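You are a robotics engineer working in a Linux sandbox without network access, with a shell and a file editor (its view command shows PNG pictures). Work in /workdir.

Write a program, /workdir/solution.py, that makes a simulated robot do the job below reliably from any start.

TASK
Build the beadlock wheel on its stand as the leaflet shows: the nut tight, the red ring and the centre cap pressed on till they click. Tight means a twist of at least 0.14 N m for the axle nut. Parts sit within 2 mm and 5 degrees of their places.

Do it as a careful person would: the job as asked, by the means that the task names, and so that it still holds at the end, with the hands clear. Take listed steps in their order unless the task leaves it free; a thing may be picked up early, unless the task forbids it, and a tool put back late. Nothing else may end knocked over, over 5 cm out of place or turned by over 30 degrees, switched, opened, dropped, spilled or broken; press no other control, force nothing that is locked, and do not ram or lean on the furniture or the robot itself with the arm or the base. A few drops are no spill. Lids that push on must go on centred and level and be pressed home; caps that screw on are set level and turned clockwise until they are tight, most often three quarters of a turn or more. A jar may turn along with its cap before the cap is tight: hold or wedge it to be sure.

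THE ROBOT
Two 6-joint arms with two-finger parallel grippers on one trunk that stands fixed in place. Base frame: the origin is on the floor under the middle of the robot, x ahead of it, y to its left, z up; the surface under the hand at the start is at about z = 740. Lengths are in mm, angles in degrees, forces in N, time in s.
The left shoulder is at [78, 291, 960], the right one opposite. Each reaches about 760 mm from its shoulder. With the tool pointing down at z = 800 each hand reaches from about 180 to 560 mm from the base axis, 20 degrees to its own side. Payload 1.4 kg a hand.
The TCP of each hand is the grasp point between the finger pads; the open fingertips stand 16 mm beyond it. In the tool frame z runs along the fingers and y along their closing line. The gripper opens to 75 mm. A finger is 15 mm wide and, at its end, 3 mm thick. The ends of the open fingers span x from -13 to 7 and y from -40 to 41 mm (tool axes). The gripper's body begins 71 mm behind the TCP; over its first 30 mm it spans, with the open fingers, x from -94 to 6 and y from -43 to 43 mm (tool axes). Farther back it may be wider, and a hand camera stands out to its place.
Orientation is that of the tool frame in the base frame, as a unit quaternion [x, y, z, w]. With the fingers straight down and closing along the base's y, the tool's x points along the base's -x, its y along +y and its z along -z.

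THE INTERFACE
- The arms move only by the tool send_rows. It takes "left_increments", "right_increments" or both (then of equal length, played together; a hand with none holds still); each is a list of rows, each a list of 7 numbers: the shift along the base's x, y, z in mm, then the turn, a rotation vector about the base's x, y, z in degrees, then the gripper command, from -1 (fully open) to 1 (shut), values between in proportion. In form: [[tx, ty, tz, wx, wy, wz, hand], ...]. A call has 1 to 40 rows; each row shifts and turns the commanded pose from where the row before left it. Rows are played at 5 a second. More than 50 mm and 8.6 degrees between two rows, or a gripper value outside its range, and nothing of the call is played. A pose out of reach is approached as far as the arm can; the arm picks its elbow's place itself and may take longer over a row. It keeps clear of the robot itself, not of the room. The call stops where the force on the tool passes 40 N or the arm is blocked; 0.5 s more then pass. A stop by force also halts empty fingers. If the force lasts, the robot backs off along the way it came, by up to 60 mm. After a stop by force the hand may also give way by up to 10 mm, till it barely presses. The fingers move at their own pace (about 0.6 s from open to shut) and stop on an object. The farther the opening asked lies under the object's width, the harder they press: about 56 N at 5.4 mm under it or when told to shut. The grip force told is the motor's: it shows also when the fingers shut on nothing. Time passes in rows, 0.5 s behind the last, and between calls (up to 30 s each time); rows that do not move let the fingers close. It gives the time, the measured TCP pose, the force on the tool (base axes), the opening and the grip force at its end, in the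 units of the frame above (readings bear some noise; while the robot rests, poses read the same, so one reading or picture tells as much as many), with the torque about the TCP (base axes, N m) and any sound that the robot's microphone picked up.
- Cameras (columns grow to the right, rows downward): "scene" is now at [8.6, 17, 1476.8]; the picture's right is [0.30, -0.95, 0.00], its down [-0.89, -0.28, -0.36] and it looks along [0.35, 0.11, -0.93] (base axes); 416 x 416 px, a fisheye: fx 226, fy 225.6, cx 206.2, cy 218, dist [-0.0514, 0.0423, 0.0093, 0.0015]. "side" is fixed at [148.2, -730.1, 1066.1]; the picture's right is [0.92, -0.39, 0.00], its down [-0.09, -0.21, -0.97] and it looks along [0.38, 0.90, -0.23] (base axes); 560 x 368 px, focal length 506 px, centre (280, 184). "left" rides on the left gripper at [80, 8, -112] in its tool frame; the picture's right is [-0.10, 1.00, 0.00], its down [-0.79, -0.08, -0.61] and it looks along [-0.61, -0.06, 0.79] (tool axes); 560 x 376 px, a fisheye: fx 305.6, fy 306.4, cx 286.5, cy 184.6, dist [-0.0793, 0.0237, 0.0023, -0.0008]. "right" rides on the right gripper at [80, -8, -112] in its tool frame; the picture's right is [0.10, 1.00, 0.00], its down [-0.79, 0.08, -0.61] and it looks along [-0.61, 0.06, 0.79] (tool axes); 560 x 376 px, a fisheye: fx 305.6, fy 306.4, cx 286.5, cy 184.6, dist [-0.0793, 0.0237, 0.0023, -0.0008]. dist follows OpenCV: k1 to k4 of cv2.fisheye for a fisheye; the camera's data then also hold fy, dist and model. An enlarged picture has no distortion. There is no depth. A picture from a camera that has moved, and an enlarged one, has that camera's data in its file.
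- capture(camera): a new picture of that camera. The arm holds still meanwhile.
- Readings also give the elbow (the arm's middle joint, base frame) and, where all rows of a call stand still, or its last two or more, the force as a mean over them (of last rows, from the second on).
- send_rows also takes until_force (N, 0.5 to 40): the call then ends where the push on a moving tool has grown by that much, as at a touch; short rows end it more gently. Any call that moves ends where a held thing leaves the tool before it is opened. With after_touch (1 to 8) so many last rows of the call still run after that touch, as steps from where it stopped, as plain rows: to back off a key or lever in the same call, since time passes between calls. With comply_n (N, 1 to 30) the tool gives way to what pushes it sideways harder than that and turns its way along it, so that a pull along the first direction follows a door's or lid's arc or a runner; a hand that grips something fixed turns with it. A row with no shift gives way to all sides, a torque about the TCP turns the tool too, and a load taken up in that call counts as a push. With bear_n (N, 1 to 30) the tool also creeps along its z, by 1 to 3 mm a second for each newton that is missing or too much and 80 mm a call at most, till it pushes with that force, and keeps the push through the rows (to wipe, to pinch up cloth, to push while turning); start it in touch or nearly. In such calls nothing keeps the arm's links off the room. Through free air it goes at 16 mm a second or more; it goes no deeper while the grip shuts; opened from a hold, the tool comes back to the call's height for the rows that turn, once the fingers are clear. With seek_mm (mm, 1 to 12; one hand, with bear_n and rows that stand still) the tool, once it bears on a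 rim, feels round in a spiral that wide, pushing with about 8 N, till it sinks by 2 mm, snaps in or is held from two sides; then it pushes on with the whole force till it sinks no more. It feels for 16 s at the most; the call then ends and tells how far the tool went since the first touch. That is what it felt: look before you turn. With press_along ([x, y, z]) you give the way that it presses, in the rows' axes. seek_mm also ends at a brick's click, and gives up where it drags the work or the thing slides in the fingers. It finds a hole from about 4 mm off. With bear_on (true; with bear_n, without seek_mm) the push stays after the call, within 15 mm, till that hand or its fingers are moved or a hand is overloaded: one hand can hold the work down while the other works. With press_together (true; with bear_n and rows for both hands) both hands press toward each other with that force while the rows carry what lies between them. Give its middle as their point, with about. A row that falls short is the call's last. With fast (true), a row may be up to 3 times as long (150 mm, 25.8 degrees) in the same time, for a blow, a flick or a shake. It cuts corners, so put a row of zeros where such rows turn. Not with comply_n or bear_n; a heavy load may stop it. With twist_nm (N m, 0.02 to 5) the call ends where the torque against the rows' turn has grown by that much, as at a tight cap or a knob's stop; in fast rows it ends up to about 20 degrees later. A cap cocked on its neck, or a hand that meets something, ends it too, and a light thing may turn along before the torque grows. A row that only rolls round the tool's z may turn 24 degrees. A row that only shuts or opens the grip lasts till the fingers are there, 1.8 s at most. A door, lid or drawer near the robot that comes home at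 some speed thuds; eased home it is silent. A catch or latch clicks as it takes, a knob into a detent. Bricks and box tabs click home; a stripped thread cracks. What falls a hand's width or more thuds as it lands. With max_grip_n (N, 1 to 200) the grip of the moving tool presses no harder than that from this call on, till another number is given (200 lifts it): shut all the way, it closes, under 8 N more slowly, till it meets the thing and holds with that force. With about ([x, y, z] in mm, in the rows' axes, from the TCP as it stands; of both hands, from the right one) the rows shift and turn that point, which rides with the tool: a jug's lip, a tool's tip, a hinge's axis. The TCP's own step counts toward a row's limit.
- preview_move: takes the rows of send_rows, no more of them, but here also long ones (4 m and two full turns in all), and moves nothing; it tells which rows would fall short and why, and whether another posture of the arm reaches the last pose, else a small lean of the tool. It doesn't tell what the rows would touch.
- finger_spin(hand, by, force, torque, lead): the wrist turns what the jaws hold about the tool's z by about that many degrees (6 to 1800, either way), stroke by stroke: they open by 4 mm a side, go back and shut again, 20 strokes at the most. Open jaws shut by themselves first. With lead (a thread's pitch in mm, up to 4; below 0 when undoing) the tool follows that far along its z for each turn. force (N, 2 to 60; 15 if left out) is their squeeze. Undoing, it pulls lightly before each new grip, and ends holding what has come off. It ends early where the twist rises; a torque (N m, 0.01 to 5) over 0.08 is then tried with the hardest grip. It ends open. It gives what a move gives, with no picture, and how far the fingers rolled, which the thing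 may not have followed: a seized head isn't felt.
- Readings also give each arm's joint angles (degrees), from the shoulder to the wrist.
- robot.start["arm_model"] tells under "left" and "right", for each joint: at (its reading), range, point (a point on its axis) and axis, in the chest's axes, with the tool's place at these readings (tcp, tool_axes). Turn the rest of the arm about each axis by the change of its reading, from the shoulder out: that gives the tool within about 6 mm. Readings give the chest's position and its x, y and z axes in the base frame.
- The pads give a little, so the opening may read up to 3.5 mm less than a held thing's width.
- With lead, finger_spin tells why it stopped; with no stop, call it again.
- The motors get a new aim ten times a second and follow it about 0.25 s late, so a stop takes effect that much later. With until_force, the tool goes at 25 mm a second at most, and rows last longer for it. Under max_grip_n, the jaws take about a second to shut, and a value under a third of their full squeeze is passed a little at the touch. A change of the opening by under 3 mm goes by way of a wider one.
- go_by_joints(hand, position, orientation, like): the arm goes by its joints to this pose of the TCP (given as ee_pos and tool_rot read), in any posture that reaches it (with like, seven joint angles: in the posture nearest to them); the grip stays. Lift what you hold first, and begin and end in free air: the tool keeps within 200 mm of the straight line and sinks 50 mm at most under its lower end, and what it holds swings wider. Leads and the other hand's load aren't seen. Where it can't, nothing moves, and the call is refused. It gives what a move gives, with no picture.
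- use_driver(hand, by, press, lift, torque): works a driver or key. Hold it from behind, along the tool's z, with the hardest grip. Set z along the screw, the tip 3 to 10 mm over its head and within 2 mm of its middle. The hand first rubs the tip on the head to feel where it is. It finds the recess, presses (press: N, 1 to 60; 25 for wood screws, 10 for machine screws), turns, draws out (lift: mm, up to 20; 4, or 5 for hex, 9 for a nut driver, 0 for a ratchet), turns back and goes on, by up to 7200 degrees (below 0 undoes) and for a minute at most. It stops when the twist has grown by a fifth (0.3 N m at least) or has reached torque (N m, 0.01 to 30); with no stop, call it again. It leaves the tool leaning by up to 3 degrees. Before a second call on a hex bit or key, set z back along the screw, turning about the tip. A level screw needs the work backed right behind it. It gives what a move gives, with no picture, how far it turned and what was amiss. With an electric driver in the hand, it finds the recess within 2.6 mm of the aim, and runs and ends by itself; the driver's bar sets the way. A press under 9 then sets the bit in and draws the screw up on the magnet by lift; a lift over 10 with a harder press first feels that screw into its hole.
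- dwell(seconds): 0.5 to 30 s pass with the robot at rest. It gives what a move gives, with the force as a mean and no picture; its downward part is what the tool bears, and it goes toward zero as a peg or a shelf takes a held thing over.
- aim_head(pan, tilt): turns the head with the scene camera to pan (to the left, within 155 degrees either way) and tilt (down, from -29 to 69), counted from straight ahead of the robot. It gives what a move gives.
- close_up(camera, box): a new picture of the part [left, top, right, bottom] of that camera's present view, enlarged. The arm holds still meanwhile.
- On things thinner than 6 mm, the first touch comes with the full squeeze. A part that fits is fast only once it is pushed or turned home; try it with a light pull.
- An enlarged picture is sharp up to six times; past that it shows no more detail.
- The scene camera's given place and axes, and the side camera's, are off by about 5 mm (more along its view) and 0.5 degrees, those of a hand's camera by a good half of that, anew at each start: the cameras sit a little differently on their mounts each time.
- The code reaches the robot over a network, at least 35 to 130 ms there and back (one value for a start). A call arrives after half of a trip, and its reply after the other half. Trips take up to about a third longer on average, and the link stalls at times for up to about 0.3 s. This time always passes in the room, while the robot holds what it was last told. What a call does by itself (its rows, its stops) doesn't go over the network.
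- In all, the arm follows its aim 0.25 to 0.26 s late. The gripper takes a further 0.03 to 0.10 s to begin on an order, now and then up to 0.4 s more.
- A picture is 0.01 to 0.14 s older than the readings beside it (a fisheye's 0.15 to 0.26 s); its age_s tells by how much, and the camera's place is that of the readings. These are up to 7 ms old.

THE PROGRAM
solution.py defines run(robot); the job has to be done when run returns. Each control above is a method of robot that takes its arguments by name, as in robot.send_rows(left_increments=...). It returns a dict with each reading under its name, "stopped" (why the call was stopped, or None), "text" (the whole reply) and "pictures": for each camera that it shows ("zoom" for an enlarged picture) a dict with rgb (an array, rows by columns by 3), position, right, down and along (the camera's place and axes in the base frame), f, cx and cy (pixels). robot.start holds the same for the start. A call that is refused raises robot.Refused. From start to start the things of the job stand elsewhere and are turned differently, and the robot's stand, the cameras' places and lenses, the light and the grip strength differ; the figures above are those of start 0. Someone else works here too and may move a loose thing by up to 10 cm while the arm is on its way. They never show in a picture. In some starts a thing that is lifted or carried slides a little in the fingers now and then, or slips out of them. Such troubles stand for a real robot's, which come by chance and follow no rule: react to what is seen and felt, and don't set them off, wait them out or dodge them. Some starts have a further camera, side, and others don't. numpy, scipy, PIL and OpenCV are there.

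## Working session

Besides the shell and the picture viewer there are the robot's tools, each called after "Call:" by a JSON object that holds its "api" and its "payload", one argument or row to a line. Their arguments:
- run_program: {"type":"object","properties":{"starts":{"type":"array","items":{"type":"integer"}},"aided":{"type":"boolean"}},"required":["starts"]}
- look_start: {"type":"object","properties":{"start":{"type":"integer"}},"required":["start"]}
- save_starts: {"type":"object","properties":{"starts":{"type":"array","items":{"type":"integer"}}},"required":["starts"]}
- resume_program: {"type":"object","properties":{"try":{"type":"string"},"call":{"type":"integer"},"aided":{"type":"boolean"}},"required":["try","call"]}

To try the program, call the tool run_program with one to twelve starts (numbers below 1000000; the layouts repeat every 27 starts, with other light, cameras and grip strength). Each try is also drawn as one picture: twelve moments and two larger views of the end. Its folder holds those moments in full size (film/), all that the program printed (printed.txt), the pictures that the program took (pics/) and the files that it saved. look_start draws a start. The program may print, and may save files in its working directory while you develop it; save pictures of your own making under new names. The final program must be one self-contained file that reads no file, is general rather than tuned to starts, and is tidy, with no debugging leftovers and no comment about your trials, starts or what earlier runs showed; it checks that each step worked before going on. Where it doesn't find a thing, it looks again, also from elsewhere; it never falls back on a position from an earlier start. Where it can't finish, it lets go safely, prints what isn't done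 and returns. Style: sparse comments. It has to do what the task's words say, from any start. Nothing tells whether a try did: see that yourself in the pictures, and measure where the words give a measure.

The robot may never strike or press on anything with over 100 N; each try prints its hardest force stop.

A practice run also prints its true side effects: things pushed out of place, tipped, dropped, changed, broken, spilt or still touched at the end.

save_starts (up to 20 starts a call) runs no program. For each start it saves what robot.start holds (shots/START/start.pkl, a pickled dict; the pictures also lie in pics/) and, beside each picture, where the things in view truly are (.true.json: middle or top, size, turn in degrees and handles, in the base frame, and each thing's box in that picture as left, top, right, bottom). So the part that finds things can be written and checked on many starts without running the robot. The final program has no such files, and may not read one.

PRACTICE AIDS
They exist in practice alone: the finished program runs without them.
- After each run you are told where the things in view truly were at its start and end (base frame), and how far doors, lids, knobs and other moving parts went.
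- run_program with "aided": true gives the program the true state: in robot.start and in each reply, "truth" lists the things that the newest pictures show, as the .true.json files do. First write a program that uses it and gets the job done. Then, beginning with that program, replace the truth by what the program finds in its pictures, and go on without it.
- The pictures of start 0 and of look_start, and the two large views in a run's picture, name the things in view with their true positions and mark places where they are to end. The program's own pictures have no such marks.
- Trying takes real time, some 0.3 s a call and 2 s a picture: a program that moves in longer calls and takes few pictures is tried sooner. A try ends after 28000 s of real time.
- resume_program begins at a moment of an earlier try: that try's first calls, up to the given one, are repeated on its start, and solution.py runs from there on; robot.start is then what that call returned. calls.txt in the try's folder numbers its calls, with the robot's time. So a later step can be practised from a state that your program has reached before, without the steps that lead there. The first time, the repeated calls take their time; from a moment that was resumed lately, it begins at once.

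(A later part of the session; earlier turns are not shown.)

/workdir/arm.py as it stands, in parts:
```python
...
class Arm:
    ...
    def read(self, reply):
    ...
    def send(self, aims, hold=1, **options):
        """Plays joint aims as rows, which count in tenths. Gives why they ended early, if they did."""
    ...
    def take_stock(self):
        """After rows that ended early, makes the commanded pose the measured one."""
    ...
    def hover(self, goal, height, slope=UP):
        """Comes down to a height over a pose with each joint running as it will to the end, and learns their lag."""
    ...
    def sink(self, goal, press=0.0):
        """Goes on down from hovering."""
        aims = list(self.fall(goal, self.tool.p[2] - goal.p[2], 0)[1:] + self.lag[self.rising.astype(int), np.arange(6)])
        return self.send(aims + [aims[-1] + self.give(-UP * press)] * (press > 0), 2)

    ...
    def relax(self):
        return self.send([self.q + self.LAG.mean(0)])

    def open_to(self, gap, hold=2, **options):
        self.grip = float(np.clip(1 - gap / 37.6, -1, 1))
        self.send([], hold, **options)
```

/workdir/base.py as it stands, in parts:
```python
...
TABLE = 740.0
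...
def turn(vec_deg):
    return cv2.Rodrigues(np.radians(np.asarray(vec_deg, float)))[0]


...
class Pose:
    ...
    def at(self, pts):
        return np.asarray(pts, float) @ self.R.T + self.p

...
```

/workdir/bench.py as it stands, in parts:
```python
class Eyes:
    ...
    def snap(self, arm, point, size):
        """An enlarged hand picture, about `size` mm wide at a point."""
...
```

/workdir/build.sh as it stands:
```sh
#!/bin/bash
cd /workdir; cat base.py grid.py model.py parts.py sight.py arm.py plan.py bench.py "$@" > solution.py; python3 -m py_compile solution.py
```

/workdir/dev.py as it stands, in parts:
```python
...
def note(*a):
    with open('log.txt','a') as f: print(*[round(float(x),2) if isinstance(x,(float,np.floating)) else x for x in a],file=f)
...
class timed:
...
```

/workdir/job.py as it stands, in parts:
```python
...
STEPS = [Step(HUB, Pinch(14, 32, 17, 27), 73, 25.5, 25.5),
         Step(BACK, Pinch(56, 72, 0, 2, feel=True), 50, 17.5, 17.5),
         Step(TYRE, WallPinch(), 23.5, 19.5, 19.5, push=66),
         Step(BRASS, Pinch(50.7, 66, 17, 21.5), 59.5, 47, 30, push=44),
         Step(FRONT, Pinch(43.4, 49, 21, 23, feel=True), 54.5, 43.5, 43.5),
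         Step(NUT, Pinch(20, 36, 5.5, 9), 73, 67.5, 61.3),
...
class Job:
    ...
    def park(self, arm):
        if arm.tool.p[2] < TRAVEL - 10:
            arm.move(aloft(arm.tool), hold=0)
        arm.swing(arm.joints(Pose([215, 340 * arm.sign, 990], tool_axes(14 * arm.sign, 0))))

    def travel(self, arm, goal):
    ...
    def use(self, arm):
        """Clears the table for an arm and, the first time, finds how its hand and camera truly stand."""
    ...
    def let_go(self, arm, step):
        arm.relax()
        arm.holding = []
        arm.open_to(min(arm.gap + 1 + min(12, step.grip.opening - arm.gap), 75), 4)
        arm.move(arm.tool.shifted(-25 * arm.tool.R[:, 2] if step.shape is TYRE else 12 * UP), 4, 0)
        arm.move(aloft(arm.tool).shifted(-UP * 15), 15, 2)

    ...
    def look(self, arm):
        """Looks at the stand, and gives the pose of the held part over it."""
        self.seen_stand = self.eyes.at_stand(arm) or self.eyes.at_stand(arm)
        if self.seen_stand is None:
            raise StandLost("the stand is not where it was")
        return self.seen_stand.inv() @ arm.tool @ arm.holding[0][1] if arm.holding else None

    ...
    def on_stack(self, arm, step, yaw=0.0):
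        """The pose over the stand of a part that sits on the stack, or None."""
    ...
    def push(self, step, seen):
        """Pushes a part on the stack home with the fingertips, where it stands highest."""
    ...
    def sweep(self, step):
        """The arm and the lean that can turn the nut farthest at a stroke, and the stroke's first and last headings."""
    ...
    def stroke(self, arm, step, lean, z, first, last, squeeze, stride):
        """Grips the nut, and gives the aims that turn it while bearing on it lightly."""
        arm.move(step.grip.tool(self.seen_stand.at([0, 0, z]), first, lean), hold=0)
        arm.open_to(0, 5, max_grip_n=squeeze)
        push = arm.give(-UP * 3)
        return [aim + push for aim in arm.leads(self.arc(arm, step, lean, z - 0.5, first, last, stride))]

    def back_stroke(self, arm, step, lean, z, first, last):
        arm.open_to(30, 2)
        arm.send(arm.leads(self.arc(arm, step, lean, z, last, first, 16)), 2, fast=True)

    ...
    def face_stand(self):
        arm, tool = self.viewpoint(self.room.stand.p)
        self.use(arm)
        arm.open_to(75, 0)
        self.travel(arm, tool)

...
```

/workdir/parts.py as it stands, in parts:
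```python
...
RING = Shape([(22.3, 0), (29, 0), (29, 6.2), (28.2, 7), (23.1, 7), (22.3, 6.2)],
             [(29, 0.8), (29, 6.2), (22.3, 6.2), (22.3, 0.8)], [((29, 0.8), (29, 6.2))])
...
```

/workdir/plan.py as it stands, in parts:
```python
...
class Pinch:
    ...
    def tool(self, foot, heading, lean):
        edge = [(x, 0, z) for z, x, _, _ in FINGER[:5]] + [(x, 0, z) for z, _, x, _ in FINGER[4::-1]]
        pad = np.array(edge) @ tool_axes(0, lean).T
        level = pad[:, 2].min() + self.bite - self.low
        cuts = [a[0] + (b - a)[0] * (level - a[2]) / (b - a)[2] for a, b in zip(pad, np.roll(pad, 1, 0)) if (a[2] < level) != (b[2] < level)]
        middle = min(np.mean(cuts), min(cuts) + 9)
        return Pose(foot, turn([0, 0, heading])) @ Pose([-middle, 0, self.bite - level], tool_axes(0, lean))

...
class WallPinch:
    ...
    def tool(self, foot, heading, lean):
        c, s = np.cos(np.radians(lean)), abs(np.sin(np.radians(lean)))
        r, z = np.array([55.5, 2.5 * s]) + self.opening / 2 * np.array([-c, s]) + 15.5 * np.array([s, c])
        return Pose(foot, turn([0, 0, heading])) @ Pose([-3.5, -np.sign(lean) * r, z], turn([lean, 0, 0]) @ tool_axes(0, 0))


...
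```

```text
truly, at the end (base frame, mm): hexagon hub middle [552.0, 35.0, 784.0], turned 156.0 degrees; back rim half middle [552.0, 35.0, 765.0], turned -28.0 degrees; brass weight ring middle [552.0, 35.0, 782.0], turned 4.0 degrees; crawler tyre middle [552.0, 35.0, 781.0], turned -112.0 degrees; front rim half middle [552.0, 35.0, 796.0], turned 155.0 degrees; axle nut middle [552.0, 35.0, 810.0], turned -102.0 degrees; beadlock ring middle [552.0, 35.0, 808.0], turned -89.0 degrees; centre cap middle [552.0, 35.0, 819.0], turned -111.0 degrees; brown mailer left back ear middle [183.0, -356.0, 741.0], turned to 0.0 degrees (shut 90.0, open 0.0); brown mailer left lid wing middle [233.0, -420.0, 741.0], turned to 0.0 degrees (shut 90.0, open 0.0); brown mailer left wall top middle [157.0, -270.0, 741.0], turned to -0.0 degrees (shut 90.0, open 0.0); brown mailer left inner wall middle [179.0, -248.0, 741.0], turned to -0.0 degrees (shut 90.0, open 0.0); brown mailer left outer wall middle [134.0, -293.0, 741.0], turned to -0.0 degrees (shut 90.0, open 0.0); brown mailer back wall middle [108.0, -433.0, 741.0], turned to -0.0 degrees (shut 90.0, open 0.0); printed bumper middle [272.0, -180.0, 749.0], turned -51.0 degrees; brown mailer lid middle [164.0, -489.0, 741.0], turned to -0.0 degrees (shut 90.0, open 0.0)
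truly, parts that move: brown mailer left inner wall turns from 90 (shut) to 0 (open) degrees: -0 at the start, -0 to -0 on the way, -0 at the end; brown mailer left wall top turns from 90 (shut) to 0 (open) degrees: -0 at the start, -0 to -0 on the way, -0 at the end; brown mailer left outer wall turns from 90 (shut) to 0 (open) degrees: -0 at the start, -0 to -0 on the way, -0 at the end; brown mailer left back ear turns from 90 (shut) to 0 (open) degrees: 0 at the start, 0 to 0 on the way, 0 at the end; brown mailer left lid wing turns from 90 (shut) to 0 (open) degrees: 0 at the start, 0 to 0 on the way, 0 at the end; door lever turns from 0 (shut) to 40 (open) degrees: -0 at the start, -0 to -0 on the way, -0 at the end; brown mailer back wall turns from 90 (shut) to 0 (open) degrees: -0 at the start, -0 to -0 on the way, -0 at the end; brown mailer lid turns from 90 (shut) to 0 (open) degrees: -0 at the start, -0 to -0 on the way, -0 at the end
The wheel is built.

start 76: the program ran to its end; ended at 794 s after 475 calls; force stops 0; side effects: none; picture: runs/035_start76/film.png
truly, at the start (base frame, mm): hexagon hub middle [597.0, -124.0, 758.0], turned 75.0 degrees; back rim half middle [541.0, 33.0, 748.0], turned 73.0 degrees; brass weight ring middle [527.0, -178.0, 753.0], turned 85.0 degrees; crawler tyre middle [659.0, -40.0, 762.0], turned 108.0 degrees; front rim half middle [305.0, -286.0, 753.0], turned -6.0 degrees; axle nut middle [347.0, -223.0, 748.0], turned -106.0 degrees; beadlock ring middle [347.0, 0.0, 743.0], turned 138.0 degrees; centre cap middle [221.0, -114.0, 745.0], turned 78.0 degrees; printed bumper middle [166.0, -286.0, 749.0], turned -51.0 degrees; wheel stand middle [445.0, -71.0, 776.0], turned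 -135.0 degrees; wheel leaflet middle [633.0, -333.0, 873.0], turned -136.0 degrees; brown mailer left lid wing middle [127.0, -526.0, 741.0], turned to 0.0 degrees (shut 90.0, open 0.0)
truly, at the end (base frame, mm): hexagon hub middle [445.0, -71.0, 784.0], turned 123.0 degrees; back rim half middle [445.0, -71.0, 765.0], turned 59.0 degrees; brass weight ring middle [445.0, -71.0, 782.0], turned 126.0 degrees; crawler tyre middle [445.0, -71.0, 781.0], turned -167.0 degrees; front rim half middle [445.0, -71.0, 796.0], turned -1.0 degrees; axle nut middle [445.0, -71.0, 810.0], turned -163.0 degrees; beadlock ring middle [445.0, -71.0, 808.0], turned 167.0 degrees; centre cap middle [445.0, -71.0, 819.0], turned 139.0 degrees; printed bumper middle [166.0, -286.0, 749.0], turned -51.0 degrees; door lever middle [502.0, 448.0, 1021.0], turned to -0.0 degrees (shut 0.0, open 40.0); brown mailer left back ear middle [77.0, -462.0, 741.0], turned to 0.0 degrees (shut 90.0, open 0.0); brown mailer left lid wing middle [127.0, -526.0, 741.0], turned to 0.0 degrees (shut 90.0, open 0.0); door middle [298.0, 652.0, 999.0], turned to 0.0 degrees (shut 0.0, open 100.0); brown mailer back wall middle [2.0, -539.0, 741.0], turned to -0.0 degrees (shut 90.0, open 0.0); brown mailer lid middle [58.0, -595.0, 741.0], turned to -0.0 degrees (shut 90.0, open 0.0); brown mailer middle [-55.0, -482.0, 741.0], turned -135.0 degrees
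truly, parts that move: brown mailer left lid wing turns from 90 (shut) to 0 (open) degrees: 0 at the start, 0 to 0 on the way, 0 at the end; door lever turns from 0 (shut) to 40 (open) degrees: -0 at the start, -0 to -0 on the way, -0 at the end; door turns from 0 (shut) to 100 (open) degrees: 0 at the start, 0 to 0 on the way, 0 at the end; brown mailer back wall turns from 90 (shut) to 0 (open) degrees: -0 at the start, -0 to -0 on the way, -0 at the end; brown mailer lid turns from 90 (shut) to 0 (open) degrees: -0 at the start, -0 to -0 on the way, -0 at the end; brown mailer tuck flap turns from 90 (shut) to 0 (open) degrees: -0 at the start, -0 to -0 on the way, -0 at the end; brown mailer left back ear turns from 90 (shut) to 0 (open) degrees: 0 at the start, 0 to 0 on the way, 0 at the end
The wheel is built.

start 77: the program ran to its end; ended at 813 s after 493 calls; force stops 0; side effects: none; picture: runs/035_start77/film.png
truly, at the start (base frame, mm): hexagon hub middle [209.0, 9.0, 758.0], turned -139.0 degrees; back rim half middle [556.0, 168.0, 748.0], turned -150.0 degrees; brass weight ring middle [323.0, 6.0, 753.0], turned -66.0 degrees; crawler tyre middle [664.0, 99.0, 762.0], turned 27.0 degrees; front rim half middle [428.0, 185.0, 753.0], turned -87.0 degrees; axle nut middle [624.0, -30.0, 748.0], turned 155.0 degrees; beadlock ring middle [426.0, -72.0, 743.0], turned -131.0 degrees; centre cap middle [477.0, -148.0, 745.0], turned -77.0 degrees; printed bumper middle [202.0, -180.0, 749.0], turned -51.0 degrees; wheel stand middle [481.0, 35.0, 776.0], turned -135.0 degrees; brown mailer left inner wall middle [108.0, -248.0, 741.0], turned to -0.0 degrees (shut 90.0, open 0.0); brown mailer left lid wing middle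 [163.0, -420.0, 741.0], turned to 0.0 degrees (shut 90.0, open 0.0)
truly, at the end (base frame, mm): hexagon hub middle [481.0, 35.0, 784.0], turned -55.0 degrees; back rim half middle [481.0, 35.0, 765.0], turned 61.0 degrees; brass weight ring middle [480.0, 35.0, 782.0], turned 165.0 degrees; crawler tyre middle [481.0, 35.0, 781.0], turned -170.0 degrees; front rim half middle [481.0, 36.0, 796.0], turned 125.0 degrees; axle nut middle [481.0, 35.0, 810.0], turned -158.0 degrees; beadlock ring middle [481.0, 36.0, 808.0], turned -125.0 degrees; centre cap middle [481.0, 35.0, 819.0], turned -60.0 degrees; brown mailer left lid wing middle [163.0, -420.0, 741.0], turned to 0.0 degrees (shut 90.0, open 0.0); brown mailer left inner wall middle [108.0, -248.0, 741.0], turned to -0.0 degrees (shut 90.0, open 0.0); printed bumper middle [202.0, -180.0, 749.0], turned -51.0 degrees; brown mailer lid middle [93.0, -489.0, 741.0], turned to -0.0 degrees (shut 90.0, open 0.0); brown mailer back wall middle [37.0, -433.0, 741.0], turned to -0.0 degrees (shut 90.0, open 0.0); brown mailer tuck flap middle [146.0, -542.0, 741.0], turned to -0.0 degrees (shut 90.0, open 0.0); brown mailer middle [-20.0, -376.0, 741.0], turned -135.0 degrees; mailer leaflet middle [275.0, -671.0, 873.0], turned -135.0 degrees
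truly, parts that move: brown mailer left inner wall turns from 90 (shut) to 0 (open) degrees: -0 at the start, -0 to -0 on the way, -0 at the end; brown mailer left lid wing turns from 90 (shut) to 0 (open) degrees: 0 at the start, 0 to 0 on the way, 0 at the end; door lever turns from 0 (shut) to 40 (open) degrees: -0 at the start, -0 to -0 on the way, -0 at the end; door turns from 0 (shut) to 100 (open) degrees: 0 at the start, 0 to 0 on the way, 0 at the end; brown mailer lid turns from 90 (shut) to 0 (open) degrees: -0 at the start, -0 to -0 on the way, -0 at the end; brown mailer tuck flap turns from 90 (shut) to 0 (open) degrees: -0 at the start, -0 to -0 on the way, -0 at the end; brown mailer front wall turns from 90 (shut) to 0 (open) degrees: 0 at the start, 0 to 0 on the way, 0 at the end; brown mailer right lid wing turns from 90 (shut) to 0 (open) degrees: 0 at the start, 0 to 0 on the way, 0 at the end
The wheel is built.

start 78: the program ran to its end; ended at 742 s after 459 calls; force stops 0; side effects: none; picture: runs/035_start78/film.png
truly, at the start (base frame, mm): hexagon hub middle [585.0, 170.0, 758.0], turned 106.0 degrees; back rim half middle [343.0, 198.0, 748.0], turned 14.0 degrees; brass weight ring middle [309.0, 91.0, 753.0], turned 44.0 degrees; crawler tyre middle [540.0, 350.0, 762.0], turned -162.0 degrees; front rim half middle [547.0, 32.0, 753.0], turned 174.0 degrees; axle nut middle [602.0, 240.0, 748.0], turned -42.0 degrees; beadlock ring middle [554.0, -75.0, 743.0], turned 108.0 degrees; centre cap middle [413.0, 15.0, 745.0], turned 166.0 degrees; wheel stand middle [465.0, 165.0, 776.0], turned -90.0 degrees; printed bumper middle [420.0, -185.0, 749.0], turned -6.0 degrees; brown mailer left inner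 wall middle [402.0, -299.0, 741.0], turned to -0.0 degrees (shut 90.0, open 0.0); brown mailer left wall top middle [402.0, -330.0, 741.0], turned to -0.0 degrees (shut 90.0, open 0.0); brown mailer left front ear middle [323.0, -373.0, 741.0], turned to -0.0 degrees (shut 90.0, open 0.0); brown mailer left outer wall middle [402.0, -363.0, 741.0], turned to -0.0 degrees (shut 90.0, open 0.0); brown mailer left back ear middle [481.0, -373.0, 741.0], turned to 0.0 degrees (shut 90.0, open 0.0); wheel leaflet middle [761.0, 149.0, 873.0], turned -98.0 degrees
truly, at the end (base frame, mm): hexagon hub middle [465.0, 164.0, 784.0], turned -135.0 degrees; back rim half middle [465.0, 164.0, 765.0], turned 160.0 degrees; brass weight ring middle [465.0, 165.0, 782.0], turned -162.0 degrees; crawler tyre middle [465.0, 164.0, 781.0], turned -93.0 degrees; front rim half middle [465.0, 164.0, 796.0], turned -77.0 degrees; axle nut middle [465.0, 165.0, 810.0], turned -105.0 degrees; beadlock ring middle [465.0, 164.0, 808.0], turned 164.0 degrees; centre cap middle [465.0, 165.0, 819.0], turned -173.0 degrees; door lever middle [139.0, 572.0, 1021.0], turned to -0.0 degrees (shut 0.0, open 40.0); brown mailer left front ear middle [323.0, -373.0, 741.0], turned to -0.0 degrees (shut 90.0, open 0.0); brown mailer front wall middle [322.0, -480.0, 741.0], turned to 0.0 degrees (shut 90.0, open 0.0); brown mailer left wall top middle [402.0, -330.0, 741.0], turned to -0.0 degrees (shut 90.0, open 0.0); brown mailer left outer wall middle [402.0, -363.0, 741.0], turned to -0.0 degrees (shut 90.0, open 0.0); brown mailer left inner wall middle [402.0, -299.0, 741.0], turned to -0.0 degrees (shut 90.0, open 0.0); brown mailer middle [402.0, -480.0, 741.0], turned -90.0 degrees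; printed bumper middle [420.0, -185.0, 749.0], turned -6.0 degrees
truly, parts that move: brown mailer left inner wall turns from 90 (shut) to 0 (open) degrees: -0 at the start, -0 to -0 on the way, -0 at the end; brown mailer left wall top turns from 90 (shut) to 0 (open) degrees: -0 at the start, -0 to -0 on the way, -0 at the end; brown mailer left front ear turns from 90 (shut) to 0 (open) degrees: -0 at the start, -0 to -0 on the way, -0 at the end; brown mailer left outer wall turns from 90 (shut) to 0 (open) degrees: -0 at the start, -0 to -0 on the way, -0 at the end; brown mailer left back ear turns from 90 (shut) to 0 (open) degrees: 0 at the start, 0 to 0 on the way, 0 at the end; door lever turns from 0 (shut) to 40 (open) degrees: -0 at the start, -0 to -0 on the way, -0 at the end; brown mailer front wall turns from 90 (shut) to 0 (open) degrees: 0 at the start, 0 to 0 on the way, 0 at the end; door turns from 0 (shut) to 100 (open) degrees: 0 at the start, 0 to 0 on the way, 0 at the end
The wheel is built.

start 79: the program ran to its end; ended at 791 s after 491 calls; force stops 0; side effects: none; picture: runs/035_start79/film.png
truly, at the start (base frame, mm): hexagon hub middle [578.0, 132.0, 758.0], turned -65.0 degrees; back rim half middle [557.0, -120.0, 748.0], turned 170.0 degrees; brass weight ring middle [250.0, -196.0, 753.0], turned 32.0 degrees; crawler tyre middle [526.0, 49.0, 762.0], turned 55.0 degrees; front rim half middle [396.0, -267.0, 753.0], turned 60.0 degrees; axle nut middle [615.0, -29.0, 748.0], turned -31.0 degrees; beadlock ring middle [297.0, -20.0, 743.0], turned 51.0 degrees; centre cap middle [329.0, -100.0, 745.0], turned -46.0 degrees; wheel stand middle [445.0, -71.0, 776.0], turned -135.0 degrees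; wheel leaflet middle [620.0, -296.0, 873.0], turned -136.0 degrees; printed bumper middle [166.0, -286.0, 749.0], turned -51.0 degrees; door lever middle [503.0, 448.0, 1021.0], turned to -0.0 degrees (shut 0.0, open 40.0)
truly, at the end (base frame, mm): hexagon hub middle [445.0, -70.0, 784.0], turned 140.0 degrees; back rim half middle [445.0, -70.0, 765.0], turned 76.0 degrees; brass weight ring middle [445.0, -70.0, 782.0], turned -161.0 degrees; crawler tyre middle [445.0, -70.0, 781.0], turned -95.0 degrees; front rim half middle [446.0, -70.0, 796.0], turned -41.0 degrees; axle nut middle [445.0, -71.0, 810.0], turned -120.0 degrees; beadlock ring middle [446.0, -70.0, 808.0], turned 18.0 degrees; centre cap middle [445.0, -71.0, 819.0], turned -52.0 degrees; printed bumper middle [166.0, -286.0, 749.0], turned -51.0 degrees; door lever middle [503.0, 448.0, 1021.0], turned to -0.0 degrees (shut 0.0, open 40.0); brown mailer left back ear middle [77.0, -462.0, 741.0], turned to 0.0 degrees (shut 90.0, open 0.0); door middle [298.0, 652.0, 999.0], turned to 0.0 degrees (shut 0.0, open 100.0); brown mailer left lid wing middle [127.0, -526.0, 741.0], turned to 0.0 degrees (shut 90.0, open 0.0); brown mailer back wall middle [2.0, -539.0, 741.0], turned to -0.0 degrees (shut 90.0, open 0.0); brown mailer lid middle [58.0, -595.0, 741.0], turned to -0.0 degrees (shut 90.0, open 0.0); brown mailer middle [-55.0, -482.0, 741.0], turned -135.0 degrees
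truly, parts that move: door lever turns from 0 (shut) to 40 (open) degrees: -0 at the start, -0 to -0 on the way, -0 at the end; door turns from 0 (shut) to 100 (open) degrees: 0 at the start, 0 to 0 on the way, 0 at the end; brown mailer left lid wing turns from 90 (shut) to 0 (open) degrees: 0 at the start, 0 to 0 on the way, 0 at the end; brown mailer back wall turns from 90 (shut) to 0 (open) degrees: -0 at the start, -0 to -0 on the way, -0 at the end; brown mailer lid turns from 90 (shut) to 0 (open) degrees: -0 at the start, -0 to -0 on the way, -0 at the end; brown mailer tuck flap turns from 90 (shut) to 0 (open) degrees: -0 at the start, -0 to -0 on the way, -0 at the end; brown mailer left back ear turns from 90 (shut) to 0 (open) degrees: 0 at the start, 0 to 0 on the way, 0 at the end
The wheel is built.

start 80: the program ran to its end; ended at 765 s after 459 calls; force stops 0; side effects: none; picture: runs/035_start80/film.png
truly, at the start (base frame, mm): hexagon hub middle [520.0, -104.0, 758.0], turned 35.0 degrees; back rim half middle [616.0, -12.0, 748.0], turned -105.0 degrees; brass weight ring middle [399.0, 141.0, 753.0], turned 67.0 degrees; crawler tyre middle [579.0, 164.0, 762.0], turned 146.0 degrees; front rim half middle [408.0, -119.0, 753.0], turned -115.0 degrees; axle nut middle [359.0, 67.0, 748.0], turned -94.0 degrees; beadlock ring middle [339.0, -38.0, 743.0], turned 87.0 degrees; centre cap middle [255.0, -149.0, 745.0], turned 113.0 degrees; printed bumper middle [202.0, -180.0, 749.0], turned -51.0 degrees; wheel stand middle [481.0, 35.0, 776.0], turned -135.0 degrees; brown mailer left inner wall middle [108.0, -248.0, 741.0], turned to -0.0 degrees (shut 90.0, open 0.0); brown mailer left lid wing middle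 [163.0, -420.0, 741.0], turned to 0.0 degrees (shut 90.0, open 0.0)
truly, at the end (base frame, mm): hexagon hub middle [481.0, 36.0, 784.0], turned 138.0 degrees; back rim half middle [481.0, 36.0, 765.0], turned 73.0 degrees; brass weight ring middle [481.0, 35.0, 782.0], turned 150.0 degrees; crawler tyre middle [481.0, 36.0, 781.0], turned -162.0 degrees; front rim half middle [481.0, 36.0, 796.0], turned 18.0 degrees; axle nut middle [481.0, 35.0, 810.0], turned -152.0 degrees; beadlock ring middle [481.0, 36.0, 808.0], turned 105.0 degrees; centre cap middle [481.0, 35.0, 819.0], turned 178.0 degrees; brown mailer left lid wing middle [163.0, -420.0, 741.0], turned to 0.0 degrees (shut 90.0, open 0.0); brown mailer left inner wall middle [108.0, -248.0, 741.0], turned to -0.0 degrees (shut 90.0, open 0.0); printed bumper middle [202.0, -180.0, 749.0], turned -51.0 degrees; brown mailer lid middle [93.0, -489.0, 741.0], turned to -0.0 degrees (shut 90.0, open 0.0); brown mailer back wall middle [37.0, -433.0, 741.0], turned to -0.0 degrees (shut 90.0, open 0.0); brown mailer tuck flap middle [146.0, -542.0, 741.0], turned to -0.0 degrees (shut 90.0, open 0.0); brown mailer middle [-20.0, -376.0, 741.0], turned -135.0 degrees; mailer leaflet middle [275.0, -671.0, 873.0], turned -135.0 degrees
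truly, parts that move: brown mailer left inner wall turns from 90 (shut) to 0 (open) degrees: -0 at the start, -0 to -0 on the way, -0 at the end; brown mailer left lid wing turns from 90 (shut) to 0 (open) degrees: 0 at the start, 0 to 0 on the way, 0 at the end; door lever turns from 0 (shut) to 40 (open) degrees: -0 at the start, -0 to -0 on the way, -0 at the end; door turns from 0 (shut) to 100 (open) degrees: 0 at the start, 0 to 0 on the way, 0 at the end; brown mailer lid turns from 90 (shut) to 0 (open) degrees: -0 at the start, -0 to -0 on the way, -0 at the end; brown mailer tuck flap turns from 90 (shut) to 0 (open) degrees: -0 at the start, -0 to -0 on the way, -0 at the end; brown mailer front wall turns from 90 (shut) to 0 (open) degrees: 0 at the start, 0 to 0 on the way, 0 at the end; brown mailer right lid wing turns from 90 (shut) to 0 (open) degrees: 0 at the start, 0 to 0 on the way, 0 at the end
The wheel is built.
```

```bash
cd /workdir; sed -n '/===== red ring/,$p' runs/035_start54/log.txt | grep -v "fix\|still\|since\|  lag\|locate" | cut -c1-150 | head -50; for s in 54 59 63 64 66 69 72 76 77 78 79 80; do echo "## $s: $(grep -h 'MISHAP\|RECOVER' runs/035_start$s/log.txt | cut -c1-70 | tr '\n' ';')"; done
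```

```text
===== red ring 0.0 ('sim 660 real 1742 cpu 138', {'send_rows': (267, 1053), 'aim_head': (1, 4), 'capture': (1, 3), 'close_up': (128, 427)})
plan 7.69 left [-91.48  30.  ]
plan 7.18 left [-91.56  30.  ]
above [-1.48  2.06 -1.98  0.86 -0.08 -0.  ] 3.21
above [ 0.32  3.45 -2.07  0.7  -0.08  0.25] 4.04
above [ 1.61  2.14 -0.71  0.7  -0.3   0.07] 2.77
above [ 0.43  0.55 -0.51  0.14  0.09 -0.01] 0.86
down [ 1.4  -1.12 -0.77 -0.53 -0.34 -0.09] [-0.9  1.1  8.2]
gap 56.7 58 [ 1.04 -0.47 -1.63 -0.4  -0.25 -0.  ] [-0.3 -0.2 -0.1]
   grip [-0.37 -0.05 -0.    0.23 -0.01  0.01] 0.72
   hand [-0.64 -0.12  0.23  0.03 -0.19 -0.03] 0.79 [-0.72 -0.12  0.36  0.01 -0.25 -0.05] 0.79
   hand [ 0.33  0.08  0.46  0.12  0.2  -0.11] 0.63 [ 0.19  0.08  0.73  0.05  0.12 -0.26] 0.63
   stand [-0.31 -0.45  0.05  0.   -0.    0.01] 0.51 True
   hand [-0.18 -0.24 -0.14  0.54 -0.52 -0.47] 0.59 [-0.19 -0.29 -0.18  0.25 -0.58 -1.31] 0.59
   stand [-0.19 -0.36  0.    0.   -0.    0.05] 0.42 True
 rehearse [ 1.1  -2.59  2.12] 1.25
   hand [-0.16 -0.04  0.06  0.02 -0.12 -0.02] 0.62 [-0.24 -0.04  0.2  -0.02 -0.18  0.1 ] 0.62
   stand [-0.09 -0.59  0.04 -0.   -0.    0.08] 0.41 True
 rehearse [-0.54  1.34  0.98] 0.33
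   hand [ 0.18 -0.18 -0.01  0.14  0.01 -0.12] 0.61 [ 0.18 -0.21  0.02  0.07  0.02 -0.34] 0.6
   stand [-0.1  -0.53  0.03 -0.   -0.    0.09] 0.4 True
 rehearse [-0.05  1.51  1.02] 0.03
   hand [ 1.05  0.25  0.52 -0.63 -0.24  0.54] 0.65 [ 1.    0.42  0.6  -0.37 -0.3   1.85] 0.67
   stand [-0.17 -0.57  0.03  0.   -0.    0.07] 0.45 True
 try [ 1.04  1.07 68.12] 0.57 [ 1.2 -2.4  2.9] 
   hand [-0.86  0.06 -0.52  0.36 -0.83 -0.31] 0.68 [-0.73  0.03 -0.82  0.21 -0.76 -1.03] 0.68
   stand [ 0.1  -0.59  0.18  0.    0.    0.07] 0.4 True
 wiggle [ 0.14 -0.84 64.88] 1.16 [-3.   2.7  5.2] 
press 4 [-1.   2.2  7.1] 
press 9 [-1.5  0.3 13. ] 
press 14 [-1.3  1.6 20. ] 
press 19 [-4.2  3.4 24.1] 
STOPPED stopped in row 5 (left hand): the arm was blocked; the commanded pose is now the measured one
press 25 [ 0.6 -0.2  1.9] 
   stand [ 0.24 -0.88  0.22  0.01  0.    0.  ] 0.49 True
on stack [[64.45]
 [ 0.69]]
placed [ 0.38 -0.18 64.45] 0.04 0.26 0.69
   stand [0. 0. 0. 0. 0. 0.] 0.44 True
   stand [-0.08  0.16  0.01  0.   -0.   -0.01] 0.41 True
press 4 [-1.4  0.7  8. ] 
press 9 [ 0.   0.6 12.5] 
press 14 [-3.4  2.4 17.8] 
press 19 [-3.8  1.7 24.6] 
press 25 [-4.4  2.9 29.3] 
   stand [ 0.14 -0.04  0.1   0.   -0.   -0.01] 0.5 True
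on stack [[64.11]
 [ 0.69]]
placed [ 0.11 -0.09 64.11] 0.03 0.49 0.69
   stand [-0.    0.13  0.01  0.   -0.   -0.01] 0.45 True
## 54: MISHAP Trouble('the nut is not seen on the axle');RECOVER [513.7   10.83 739.93] 29.7;
## 59: 
## 63: 
## 64: 
## 66: 
## 69: 
## 72: 
## 76: 
## 77: 
## 78: 
## 79: 
## 80: 
```

```bash
cd /workdir; sed -n '/===== nut/,/===== red ring/p' runs/035_start54/log.txt | grep -v "fix\|still\|since\|  lag\|locate\|^stroke\|   hand\|rehearse\|above" | cut -c1-130 | uniq | tail -n +5; grep -n HEARD runs/035_start54/log.txt; ls runs/035_start54 | grep nut
```

```text
gap 18.4 20 [ 0.44 -0.12 -0.99 -0.28  0.   -0.22] [ 1.   0.9 -0.6]
   grip [ 0.3   0.41  0.    0.08 -0.04  0.  ] 0.58
   stand [ 0.08 -0.21 -0.04  0.    0.   -0.02] 0.51 True
   stand [ 0.05 -0.05 -0.02  0.    0.   -0.02] 0.48 True
   stand [ 0.14 -0.12 -0.    0.    0.   -0.02] 0.5 True
   stand [ 0.11 -0.1  -0.01  0.    0.   -0.02] 0.5 True
   stand [ 0.2  -0.11 -0.01  0.    0.   -0.01] 0.56 True
 try [-0.52 -0.65 67.51] 0.57 [-2.  -0.6  3.8] 
   stand [ 0.06 -0.15 -0.02  0.    0.   -0.02] 0.48 True
on stack [[62.7  66.99]
 [ 0.34  0.65]]
placed [-0.07  0.22 66.99] 0.29 1.09 0.65
sweep right 30 120.0
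   stand [-0.23 -0.14  0.04 -0.   -0.   -0.02] 0.5 True
   stand [-0.29 -0.19 -0.01 -0.   -0.    0.  ] 0.49 True
   stand [-0.58  0.15  0.09 -0.    0.    0.06] 0.46 True
  nut [ 0.36  0.37 66.77] 0.23
MISHAP Trouble('the nut is not seen on the axle')
RECOVER [513.7   10.83 739.93] 29.7
   stand [ 0.07 -0.07  0.02  0.    0.    0.  ] 0.4 True
on stack [[61.93 65.12]
 [ 0.33  0.64]]
placed [-0.4   0.14 65.12] -0.03 0.27 0.64
sweep right 30 120.0
   stand [0. 0. 0. 0. 0. 0.] 0.43 True
   stand [-0.01  0.14  0.06 -0.   -0.    0.01] 0.42 True
   stand [0. 0. 0. 0. 0. 0.] 0.5 True
  nut [ 0.27  0.65 64.69] 0.51
   stand [-0.05  0.06 -0.03  0.   -0.    0.05] 0.51 True
  nut [ 1.03  0.95 63.57] 0.52
   stand [-0.16 -0.   -0.1   0.01 -0.    0.02] 0.48 True
  nut [-0.17  0.02 61.53] 0.5
twist [ 0.05 -0.26  0.19] 18.8 1.94 
twist [ 0.04 -0.1   0.22] 18.7 1.91 
twist [-0.02  0.04  0.35] 18.7 1.82 
===== red ring 0.0 ('sim 660 real 1742 cpu 138', {'send_rows': (267, 1053), 'aim_head': (1, 4), 'capture': (1, 3), 'close_up': (12
109_nut.png
115_nut.png
117_nut.png
119_nut.png
```

```bash
cd /workdir; cat e15.py | head -30; grep -l "start.pkl" e*.py; grep -n "" runs/035_start54/log.txt | grep "=====" | cut -c1-130; sed -n '/===== nut/,/===== red ring/p' runs/035_start54/log.txt | grep "^stroke" | cut -c1-100 | tail -8; for s in 59 63 64 66 69 72 76 77 78 79 80; do echo "$s $(grep -h '^sweep' runs/035_start$s/log.txt) | $(grep -h '^twist' runs/035_start$s/log.txt | sed 's/[][]/ /g' | awk '{printf "%s/%s ", $4, $6}' | rev | cut -d' ' -f1-8 | rev)"; done
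```

```text
def truth(job,arm):
    job.eyes.snap(arm,job.seen_stand.at([0,0,60]),120)
    return {t['name'][:9]:(t.get('yaw'),t['centre'][2]) for t in timed.last.get('truth',[]) if t['name'] in('axle nut','wheel stand','front rim half','hexagon hub')}
def tighten(job,arm,step,lean,first,last):
    z=step.seat;done=False
    for k in range(3):
        arm.move(step.grip.tool(job.seen_stand.at([0,0,z]),first,lean),hold=0)
        arm.open_to(0,5,max_grip_n=200);h=first;note('T0',arm.torque,arm.gap,arm.reply[arm.side+'_gripper_force'],truth(job,arm))
        push=arm.give(-UP*3);path=job.arc(arm,step,lean,z,first,last,2);aims=arm.leads(path);i=0
        while i<len(aims):
            n=2 if arm.torque[2]>.2 else 4
            arm.send([a+push for a in aims[i:i+n]],3);i+=n;j=min(i,len(aims))-1
            note('T',round(first-2*(j+1)),'lag',arm.q-path[j],'F',arm.force,'T',arm.torque,arm.gap,arm.heard,truth(job,arm))
            if arm.torque[2]>.6 or 'crack' in arm.heard or (arm.torque[2]>.2 and k>0 and i>60): done=True;break
        h=first-2*(j+1)
        arm.relax();note('relaxed',arm.torque,truth(job,arm))
        if done: return
        arm.open_to(29,2);arm.send(arm.leads(job.arc(arm,step,lean,z,last,first,8)),2)
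Job.tighten=tighten
14:===== hub 0.0 ('sim 42 real 145 cpu 21', {'send_rows': (7, 37), 'aim_head': (1, 4), 'capture': (1, 3), 'close_up': (14, 47)})
64:===== back rim half 0.0 ('sim 94 real 293 cpu 35', {'send_rows': (28, 102), 'aim_head': (1, 4), 'capture': (1, 3), 'close_up': 
116:===== tyre 0.0 ('sim 147 real 452 cpu 48', {'send_rows': (49, 183), 'aim_head': (1, 4), 'capture': (1, 3), 'close_up': (43, 16
186:===== brass ring 0.0 ('sim 215 real 649 cpu 62', {'send_rows': (75, 276), 'aim_head': (1, 4), 'capture': (1, 3), 'close_up': (
247:===== front rim half 0.0 ('sim 286 real 801 cpu 82', {'send_rows': (102, 341), 'aim_head': (1, 4), 'capture': (1, 3), 'close_u
299:===== nut 0.0 ('sim 344 real 966 cpu 104', {'send_rows': (124, 409), 'aim_head': (1, 4), 'capture': (1, 3), 'close_up': (100, 
415:===== red ring 0.0 ('sim 660 real 1742 cpu 138', {'send_rows': (267, 1053), 'aim_head': (1, 4), 'capture': (1, 3), 'close_up':
639:===== ('sim 1004 real 2586 cpu 208', {'send_rows': (414, 1692), 'aim_head': (1, 4), 'capture': (1, 3), 'close_up': (179, 547),
stroke 64.02 19.1 [-6.3 -5.6  2.3] [0.02 0.04 0.06] [ 0.03  2.59 -0.88  1.    0.83  0.73]
stroke 63.69 18.6 [-6.6 -5.4  3.1] [0.01 0.02 0.06] [ 0.1   2.64 -1.04  1.24  0.86  0.83]
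stroke 63.36 19.1 [-6.2 -4.9  1.8] [0.01 0.02 0.09] [ 0.04  2.7  -1.39  1.56  0.75  0.93]
stroke 63.57 19.2 [-6.8 -6.2  3.1] [0.05 0.01 0.08] [ 0.08  2.63 -1.07  1.2   0.99  0.89]
stroke 63.24 18.6 [-6.4 -5.2  2.3] [-0.01  0.07  0.1 ] [ 0.06  2.62 -0.95  1.02  1.07  1.02]
stroke 62.91 18.8 [-6.1 -4.9  2.3] [0.04 0.03 0.14] [ 0.03  3.09 -1.99  1.98  0.95  1.28]
stroke 62.57 18.9 [-5.6 -6.   2. ] [0.06 0.07 0.06] [ 0.34  2.78 -1.42  2.29  0.15  0.98]
stroke 62.24 18.8 [-1.3 -2.3  2.9] [0.02 0.01 0.1 ] [ 0.33  2.05 -0.16  1.36  0.44  1.29]
59 sweep left 30 100.0 | 
63 sweep left 20 140.0 | 
64 sweep left 10 200.0 | 
66 sweep left 30 120.0 | 
69 sweep right 10 200.0 | 
72 sweep left 30 90.0 | 
76 sweep right 10 200.0 | 
77 sweep left 20 160.0 | 
78 sweep left 10 200.0 | 
79 sweep right 10 200.0 | 
80 sweep left 20 160.0 | bash: rev: command not found
bash: rev: command not found
bash: rev: command not found
bash: rev: command not found
bash: rev: command not found
bash: rev: command not found
bash: rev: command not found
bash: rev: command not found
bash: rev: command not found
bash: rev: command not found
bash: rev: command not found
bash: rev: command not found
bash: rev: command not found
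bash: rev: command not found
bash: rev: command not found
bash: rev: command not found
bash: rev: command not found
bash: rev: command not found
bash: rev: command not found
bash: rev: command not found
bash: rev: command not found
bash: rev: command not found
```

Call:
{"api": "save_starts", "payload": {
  "starts": [54]
}}

```text
shots/54: start.pkl, pics/000_scene.true.json, pics/000_right.true.json, pics/000_left.true.json, pics/000_side.true.json
```

```bash
cd /workdir; for s in 54 59 63 64 66 69 72 76 77 78 79 80; do echo "$s $(grep -h '^sweep' runs/035_start$s/log.txt | tail -1) | $(grep -h '^twist' runs/035_start$s/log.txt | tail -7 | sed 's/[][]/ /g' | awk '{printf "%s/%s ", $4, $6}') | $(grep -h '^press\|HEARD' runs/035_start$s/log.txt | grep -v pressed | head -8 | awk '{printf "%s ", $2}')"; done; sed -n '405,415p;440,450p' runs/035_start54/calls.txt | tr '\n' ';'
```

```text
54 sweep right 30 120.0 | 0.19/1.94 0.22/1.91 0.35/1.82  | 4 9 14 19 25 4 9 14 
59 sweep left 30 100.0 | 0.21/-1.7 0.21/-1.35 0.25/-1.88 0.36/-2.4  | snap 4 snap 9 
63 sweep left 20 140.0 | 0.13/-0.98 0.14/-1.15 0.18/-0.83 0.24/-1.33 0.18/-1.63 0.24/-2.16 0.38/-2.3  | snap 4 4 snap 9 
64 sweep left 10 200.0 | 0.17/-1.28 0.18/-1.56 0.16/-1.76 0.25/-2.07 0.29/-2.65 0.47/-3.28  | snap 4 4 snap 9 
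66 sweep left 30 120.0 | 0.18/-1.6 0.23/-1.64 0.32/-2.36 0.42/-2.82  | snap 4 4 snap 9 
69 sweep right 10 200.0 | 0.15/1.35 0.12/1.39 0.19/1.42 0.19/1.73 0.24/1.72 0.21/1.92 0.34/2.44  | snap 4 4 snap 9 
72 sweep left 30 90.0 | 0.16/-0.96 0.14/-1.5 0.19/-1.59 0.21/-1.86 0.2/-1.65 0.2/-1.75 0.39/-2.43  | snap 4 snap 9 
76 sweep right 10 200.0 | 0.13/1.44 0.14/1.52 0.21/1.69 0.21/1.64 0.22/1.79 0.27/2.35 0.4/3.09  | snap 4 9 snap 14 
77 sweep left 20 160.0 | 0.15/-1.22 0.16/-1.07 0.19/-1.27 0.23/-1.62 0.3/-1.74 0.28/-2.25 0.46/-2.52  | snap 4 4 snap 9 
78 sweep left 10 200.0 | 0.16/-1.36 0.14/-1.37 0.18/-1.47 0.17/-1.81 0.24/-1.6 0.25/-1.94 0.36/-2.36  | snap 4 4 snap 9 
79 sweep right 10 200.0 | 0.17/1.41 0.15/1.27 0.2/1.7 0.22/1.86 0.2/1.81 0.24/2.12 0.39/3.08  | snap 4 4 9 snap 14 
80 sweep left 20 160.0 | 0.2/-1.44 0.14/-1.36 0.25/-1.96 0.36/-2.33  | snap 4 snap 9 
405 680.9 s send_rows;406 681.0 s close_up;407 681.5 s close_up;408 684.0 s send_rows;409 684.0 s close_up;410 684.5 s close_up;411 687.0 s send_rows;412 687.0 s close_up;413 687.5 s close_up;414 690.0 s send_rows;415 690.0 s close_up;440 732.1 s send_rows;441 733.7 s send_rows;442 735.7 s send_rows;443 736.5 s go_by_joints;444 738.1 s send_rows;445 741.9 s send_rows;446 743.1 s send_rows;447 744.6 s send_rows;448 746.0 s send_rows;449 747.6 s send_rows;450 747.7 s close_up;
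```

```bash
cd /workdir; cat > resume.py <<'E'

import pickle
class Again:
    def __init__(s,r,n): s.r=r;s.start=pickle.load(open('/workdir/shots/%d/start.pkl'%n,'rb'))
    def __getattr__(s,k): return getattr(s.r,k)
def revive(robot,n,stand,upto):
    job=Job(timed(Again(robot,n)));room=job.room
    for arm in job.arms:
        arm.read(robot.start);arm.grip=float(np.clip(1-arm.gap/37.6,-1,1));arm.take_stock()
    room.layout=room.stand=job.eyes.mat=Pose([stand[0],stand[1],TABLE],turn([0,0,stand[2]]))
    room.built=[(st.shape,Pose([0,0,st.seat])) for st in STEPS[:upto]]
    for arm in job.arms: job.park(arm)
    return job
def truth(job,arm,names=('axle nut','wheel stand','front rim half','beadlock ring')):
    job.eyes.snap(arm,job.room.stand.at([0,0,60]),120)
    return {t['name'][:9]:(t.get('yaw'),t['centre']) for t in timed.last.get('truth',[]) if t['name'] in names}
E
cat > e17.py <<'E'

def run(robot):
    job=revive(robot,54,(516,0,-45),6);room=job.room;ring,nut=STEPS[6],STEPS[5]
    arm=job.arms[1];job.use(arm);job.face_stand()
    seen=job.on_stack(job.working,ring);note(truth(job,job.working))
    room.built.append((RING,Pose([0,0,64])))
    for limit in (1.6,2.0,2.3,2.6):
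        step=nut;z=step.seat
        arm,lean,first,last=job.sweep(step);job.use(arm);arm.open_to(30,0)
        job.travel(arm,step.grip.tool(room.stand.at([0,0,z+25]),first,lean));job.look(arm)
        arm.hover(step.grip.tool(job.seen_stand.at([0,0,z]),first,lean),8);job.look(arm)
        arm.sink(step.grip.tool(job.seen_stand.at([0,0,z]),first,lean))
        done=False
        for k in range(3):
            aims=job.stroke(arm,step,lean,step.seat+.2,first,last,200,6)
            for a in aims:
                arm.send([a],3);d=abs((arm.aim-arm.q)[5])
                note('twist',arm.torque,arm.force,(arm.aim-arm.q)[3:],arm.heard,truth(job,arm,('axle nut',)))
                if d>limit: done=True;break
            if done: break
            arm.relax();job.back_stroke(arm,step,lean,step.seat,first,last)
        job.let_go(arm,step);note('LIMIT',limit,arm.heard,truth(job,arm))
        room.built.pop();job.push(ring,seen);room.built.append((RING,Pose([0,0,64])))
        note('PUSHED',job.snapped,truth(job,job.working))
        if job.snapped: break
E
./build.sh dev.py job.py resume.py e17.py
```

```text
(no output)
```

Call:
{"api": "resume_program", "payload": {
  "try": "035_start54",
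  "call": 449,
  "aided": true
}}

```text
start 54: the program ran to its end; ended at 999 s after 160 calls; force stops 0; side effects: none; picture: runs/037_start54/film.png
truly, at the start (base frame, mm): hexagon hub middle [577.0, 215.0, 758.0], turned 100.0 degrees; back rim half middle [510.0, 150.0, 748.0], turned -101.0 degrees; brass weight ring middle [410.0, 81.0, 753.0], turned 33.0 degrees; crawler tyre middle [723.0, 42.0, 762.0], turned -104.0 degrees; front rim half middle [501.0, -196.0, 753.0], turned -152.0 degrees; axle nut middle [395.0, -25.0, 748.0], turned 106.0 degrees; beadlock ring middle [260.0, -74.0, 743.0], turned -88.0 degrees; centre cap middle [365.0, -95.0, 745.0], turned 129.0 degrees; printed bumper middle [237.0, -216.0, 749.0], turned -51.0 degrees; wheel stand middle [516.0, 0.0, 776.0], turned -135.0 degrees; brown mailer left inner wall middle [144.0, -283.0, 741.0], turned to -0.0 degrees (shut 90.0, open 0.0); brown mailer left wall top middle [122.0, -306.0, 741.0], turned to -0.0 degrees (shut 90.0, open 0.0); brown mailer left outer wall middle [99.0, -328.0, 741.0], turned to -0.0 degrees (shut 90.0, open 0.0); brown mailer left back ear middle [147.0, -392.0, 741.0], turned to 0.0 degrees (shut 90.0, open 0.0); wheel leaflet middle [684.0, -274.0, 873.0], turned -134.0 degrees; brown mailer left lid wing middle [198.0, -455.0, 741.0], turned to 0.0 degrees (shut 90.0, open 0.0)
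truly, at the end (base frame, mm): hexagon hub middle [516.0, 0.0, 784.0], turned -62.0 degrees; back rim half middle [516.0, 0.0, 765.0], turned 114.0 degrees; brass weight ring middle [517.0, 0.0, 782.0], turned -136.0 degrees; crawler tyre middle [516.0, 0.0, 781.0], turned 60.0 degrees; front rim half middle [517.0, 0.0, 796.0], turned 177.0 degrees; axle nut middle [516.0, 0.0, 810.0], turned 20.0 degrees; beadlock ring middle [517.0, 0.0, 808.0], turned -33.0 degrees; centre cap middle [365.0, -95.0, 745.0], turned 129.0 degrees; wheel stand middle [516.0, 0.0, 776.0], turned -135.0 degrees; wheel leaflet middle [684.0, -274.0, 873.0], turned -134.0 degrees; printed bumper middle [237.0, -216.0, 749.0], turned -51.0 degrees; door lever middle [573.0, 519.0, 1021.0], turned to -0.0 degrees (shut 0.0, open 40.0); door middle [369.0, 723.0, 999.0], turned to 0.0 degrees (shut 0.0, open 100.0)
truly, parts that move: brown mailer left inner wall turns from 90 (shut) to 0 (open) degrees: -0 at the start, -0 to -0 on the way, -0 at the end; brown mailer left wall top turns from 90 (shut) to 0 (open) degrees: -0 at the start, -0 to -0 on the way, -0 at the end; brown mailer left outer wall turns from 90 (shut) to 0 (open) degrees: -0 at the start, -0 to -0 on the way, -0 at the end; brown mailer left back ear turns from 90 (shut) to 0 (open) degrees: 0 at the start, 0 to 0 on the way, 0 at the end; brown mailer left lid wing turns from 90 (shut) to 0 (open) degrees: 0 at the start, 0 to 0 on the way, 0 at the end; door lever turns from 0 (shut) to 40 (open) degrees: -0 at the start, -0 to -0 on the way, -0 at the end; door turns from 0 (shut) to 100 (open) degrees: 0 at the start, 0 to 0 on the way, 0 at the end; brown mailer back wall turns from 90 (shut) to 0 (open) degrees: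 -0 at the start, -0 to -0 on the way, -0 at the end
```

```bash
cd /workdir; grep "twist\|LIMIT\|PUSHED\|anchor\|HEARD\|placed\|^{\|STOPPED" runs/037_start54/log.txt | sed "s/'axle nut'//; s/  */ /g" | cut -c1-190
```

```text
anchor [-10.14 1.61 -0.39 -1.89 0.54 2. ] [-15.59 5.71 -0. ] -45.55 0.54
placed [ 0.04 -0.17 64.27] -0.01 0.05 0.83
{'front rim': (-178.0, [516.0, -1.0, 796.0]), : (49.0, [516.0, 0.0, 810.0]), 'beadlock ': (-28.0, [516.0, -1.0, 808.0]), 'wheel sta': (-135.0, [516.0, 0.0, 776.0])}
twist [ 0.06 -0.16 0.2 ] [5.8 2.3 3.9] [-0.27 1.71 1.56] {: (44.0, [516.0, 0.0, 810.0])}
twist [-0.06 0.08 0.27] [5.6 1.9 3.4] [-0.33 1.74 1.76] {: (39.0, [516.0, 0.0, 810.0])}
LIMIT 1.6 {'front rim': (180.0, [516.0, -1.0, 796.0]), : (38.0, [516.0, 0.0, 810.0]), 'beadlock ': (-30.0, [516.0, -1.0, 808.0]), 'wheel sta': (-135.0, [516.0, 0.0, 776.0])}
PUSHED False {'front rim': (180.0, [516.0, 0.0, 796.0]), : (38.0, [516.0, 0.0, 810.0]), 'beadlock ': (-30.0, [516.0, 0.0, 808.0]), 'wheel sta': (-135.0, [516.0, 0.0, 776.0])}
twist [ 0.17 -0.08 0.32] [5.2 1.1 3.1] [-1.38 1.67 2.16] {: (35.0, [516.0, 0.0, 810.0])}
LIMIT 2.0 {'front rim': (179.0, [516.0, 0.0, 796.0]), : (34.0, [516.0, 0.0, 810.0]), 'beadlock ': (-31.0, [516.0, 0.0, 808.0]), 'wheel sta': (-135.0, [516.0, 0.0, 776.0])}
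PUSHED False {'front rim': (179.0, [517.0, 0.0, 796.0]), : (34.0, [516.0, 0.0, 810.0]), 'beadlock ': (-31.0, [516.0, 0.0, 808.0]), 'wheel sta': (-135.0, [516.0, 0.0, 776.0])}
twist [ 0.06 -0.09 0.31] [6.3 2.1 3.1] [-0.39 1.54 2.15] {: (31.0, [516.0, 0.0, 810.0])}
twist [ 0.08 -0.15 0.37] [5. 2.6 3. ] [-1.14 1.88 2.95] {: (27.0, [516.0, 0.0, 810.0])}
LIMIT 2.3 {'front rim': (178.0, [516.0, 0.0, 796.0]), : (26.0, [516.0, 0.0, 810.0]), 'beadlock ': (-32.0, [516.0, 0.0, 808.0]), 'wheel sta': (-135.0, [516.0, 0.0, 776.0])}
PUSHED False {'front rim': (178.0, [517.0, 0.0, 796.0]), : (26.0, [516.0, 0.0, 810.0]), 'beadlock ': (-32.0, [517.0, 0.0, 808.0]), 'wheel sta': (-135.0, [516.0, 0.0, 776.0])}
twist [ 0.06 -0.06 0.32] [5.3 1.4 2.3] [-0.33 1.62 2.43] {: (23.0, [516.0, 0.0, 810.0])}
twist [ 0.05 -0.07 0.48] [5.7 0.5 2.6] [-0.94 1.58 2.93] {: (20.0, [516.0, 0.0, 810.0])}
LIMIT 2.6 {'front rim': (176.0, [516.0, 0.0, 796.0]), : (20.0, [516.0, 0.0, 810.0]), 'beadlock ': (-34.0, [516.0, 0.0, 808.0]), 'wheel sta': (-135.0, [516.0, 0.0, 776.0])}
PUSHED False {'front rim': (177.0, [517.0, 0.0, 796.0]), : (20.0, [516.0, 0.0, 810.0]), 'beadlock ': (-33.0, [517.0, 0.0, 808.0]), 'wheel sta': (-135.0, [516.0, 0.0, 776.0])}
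```

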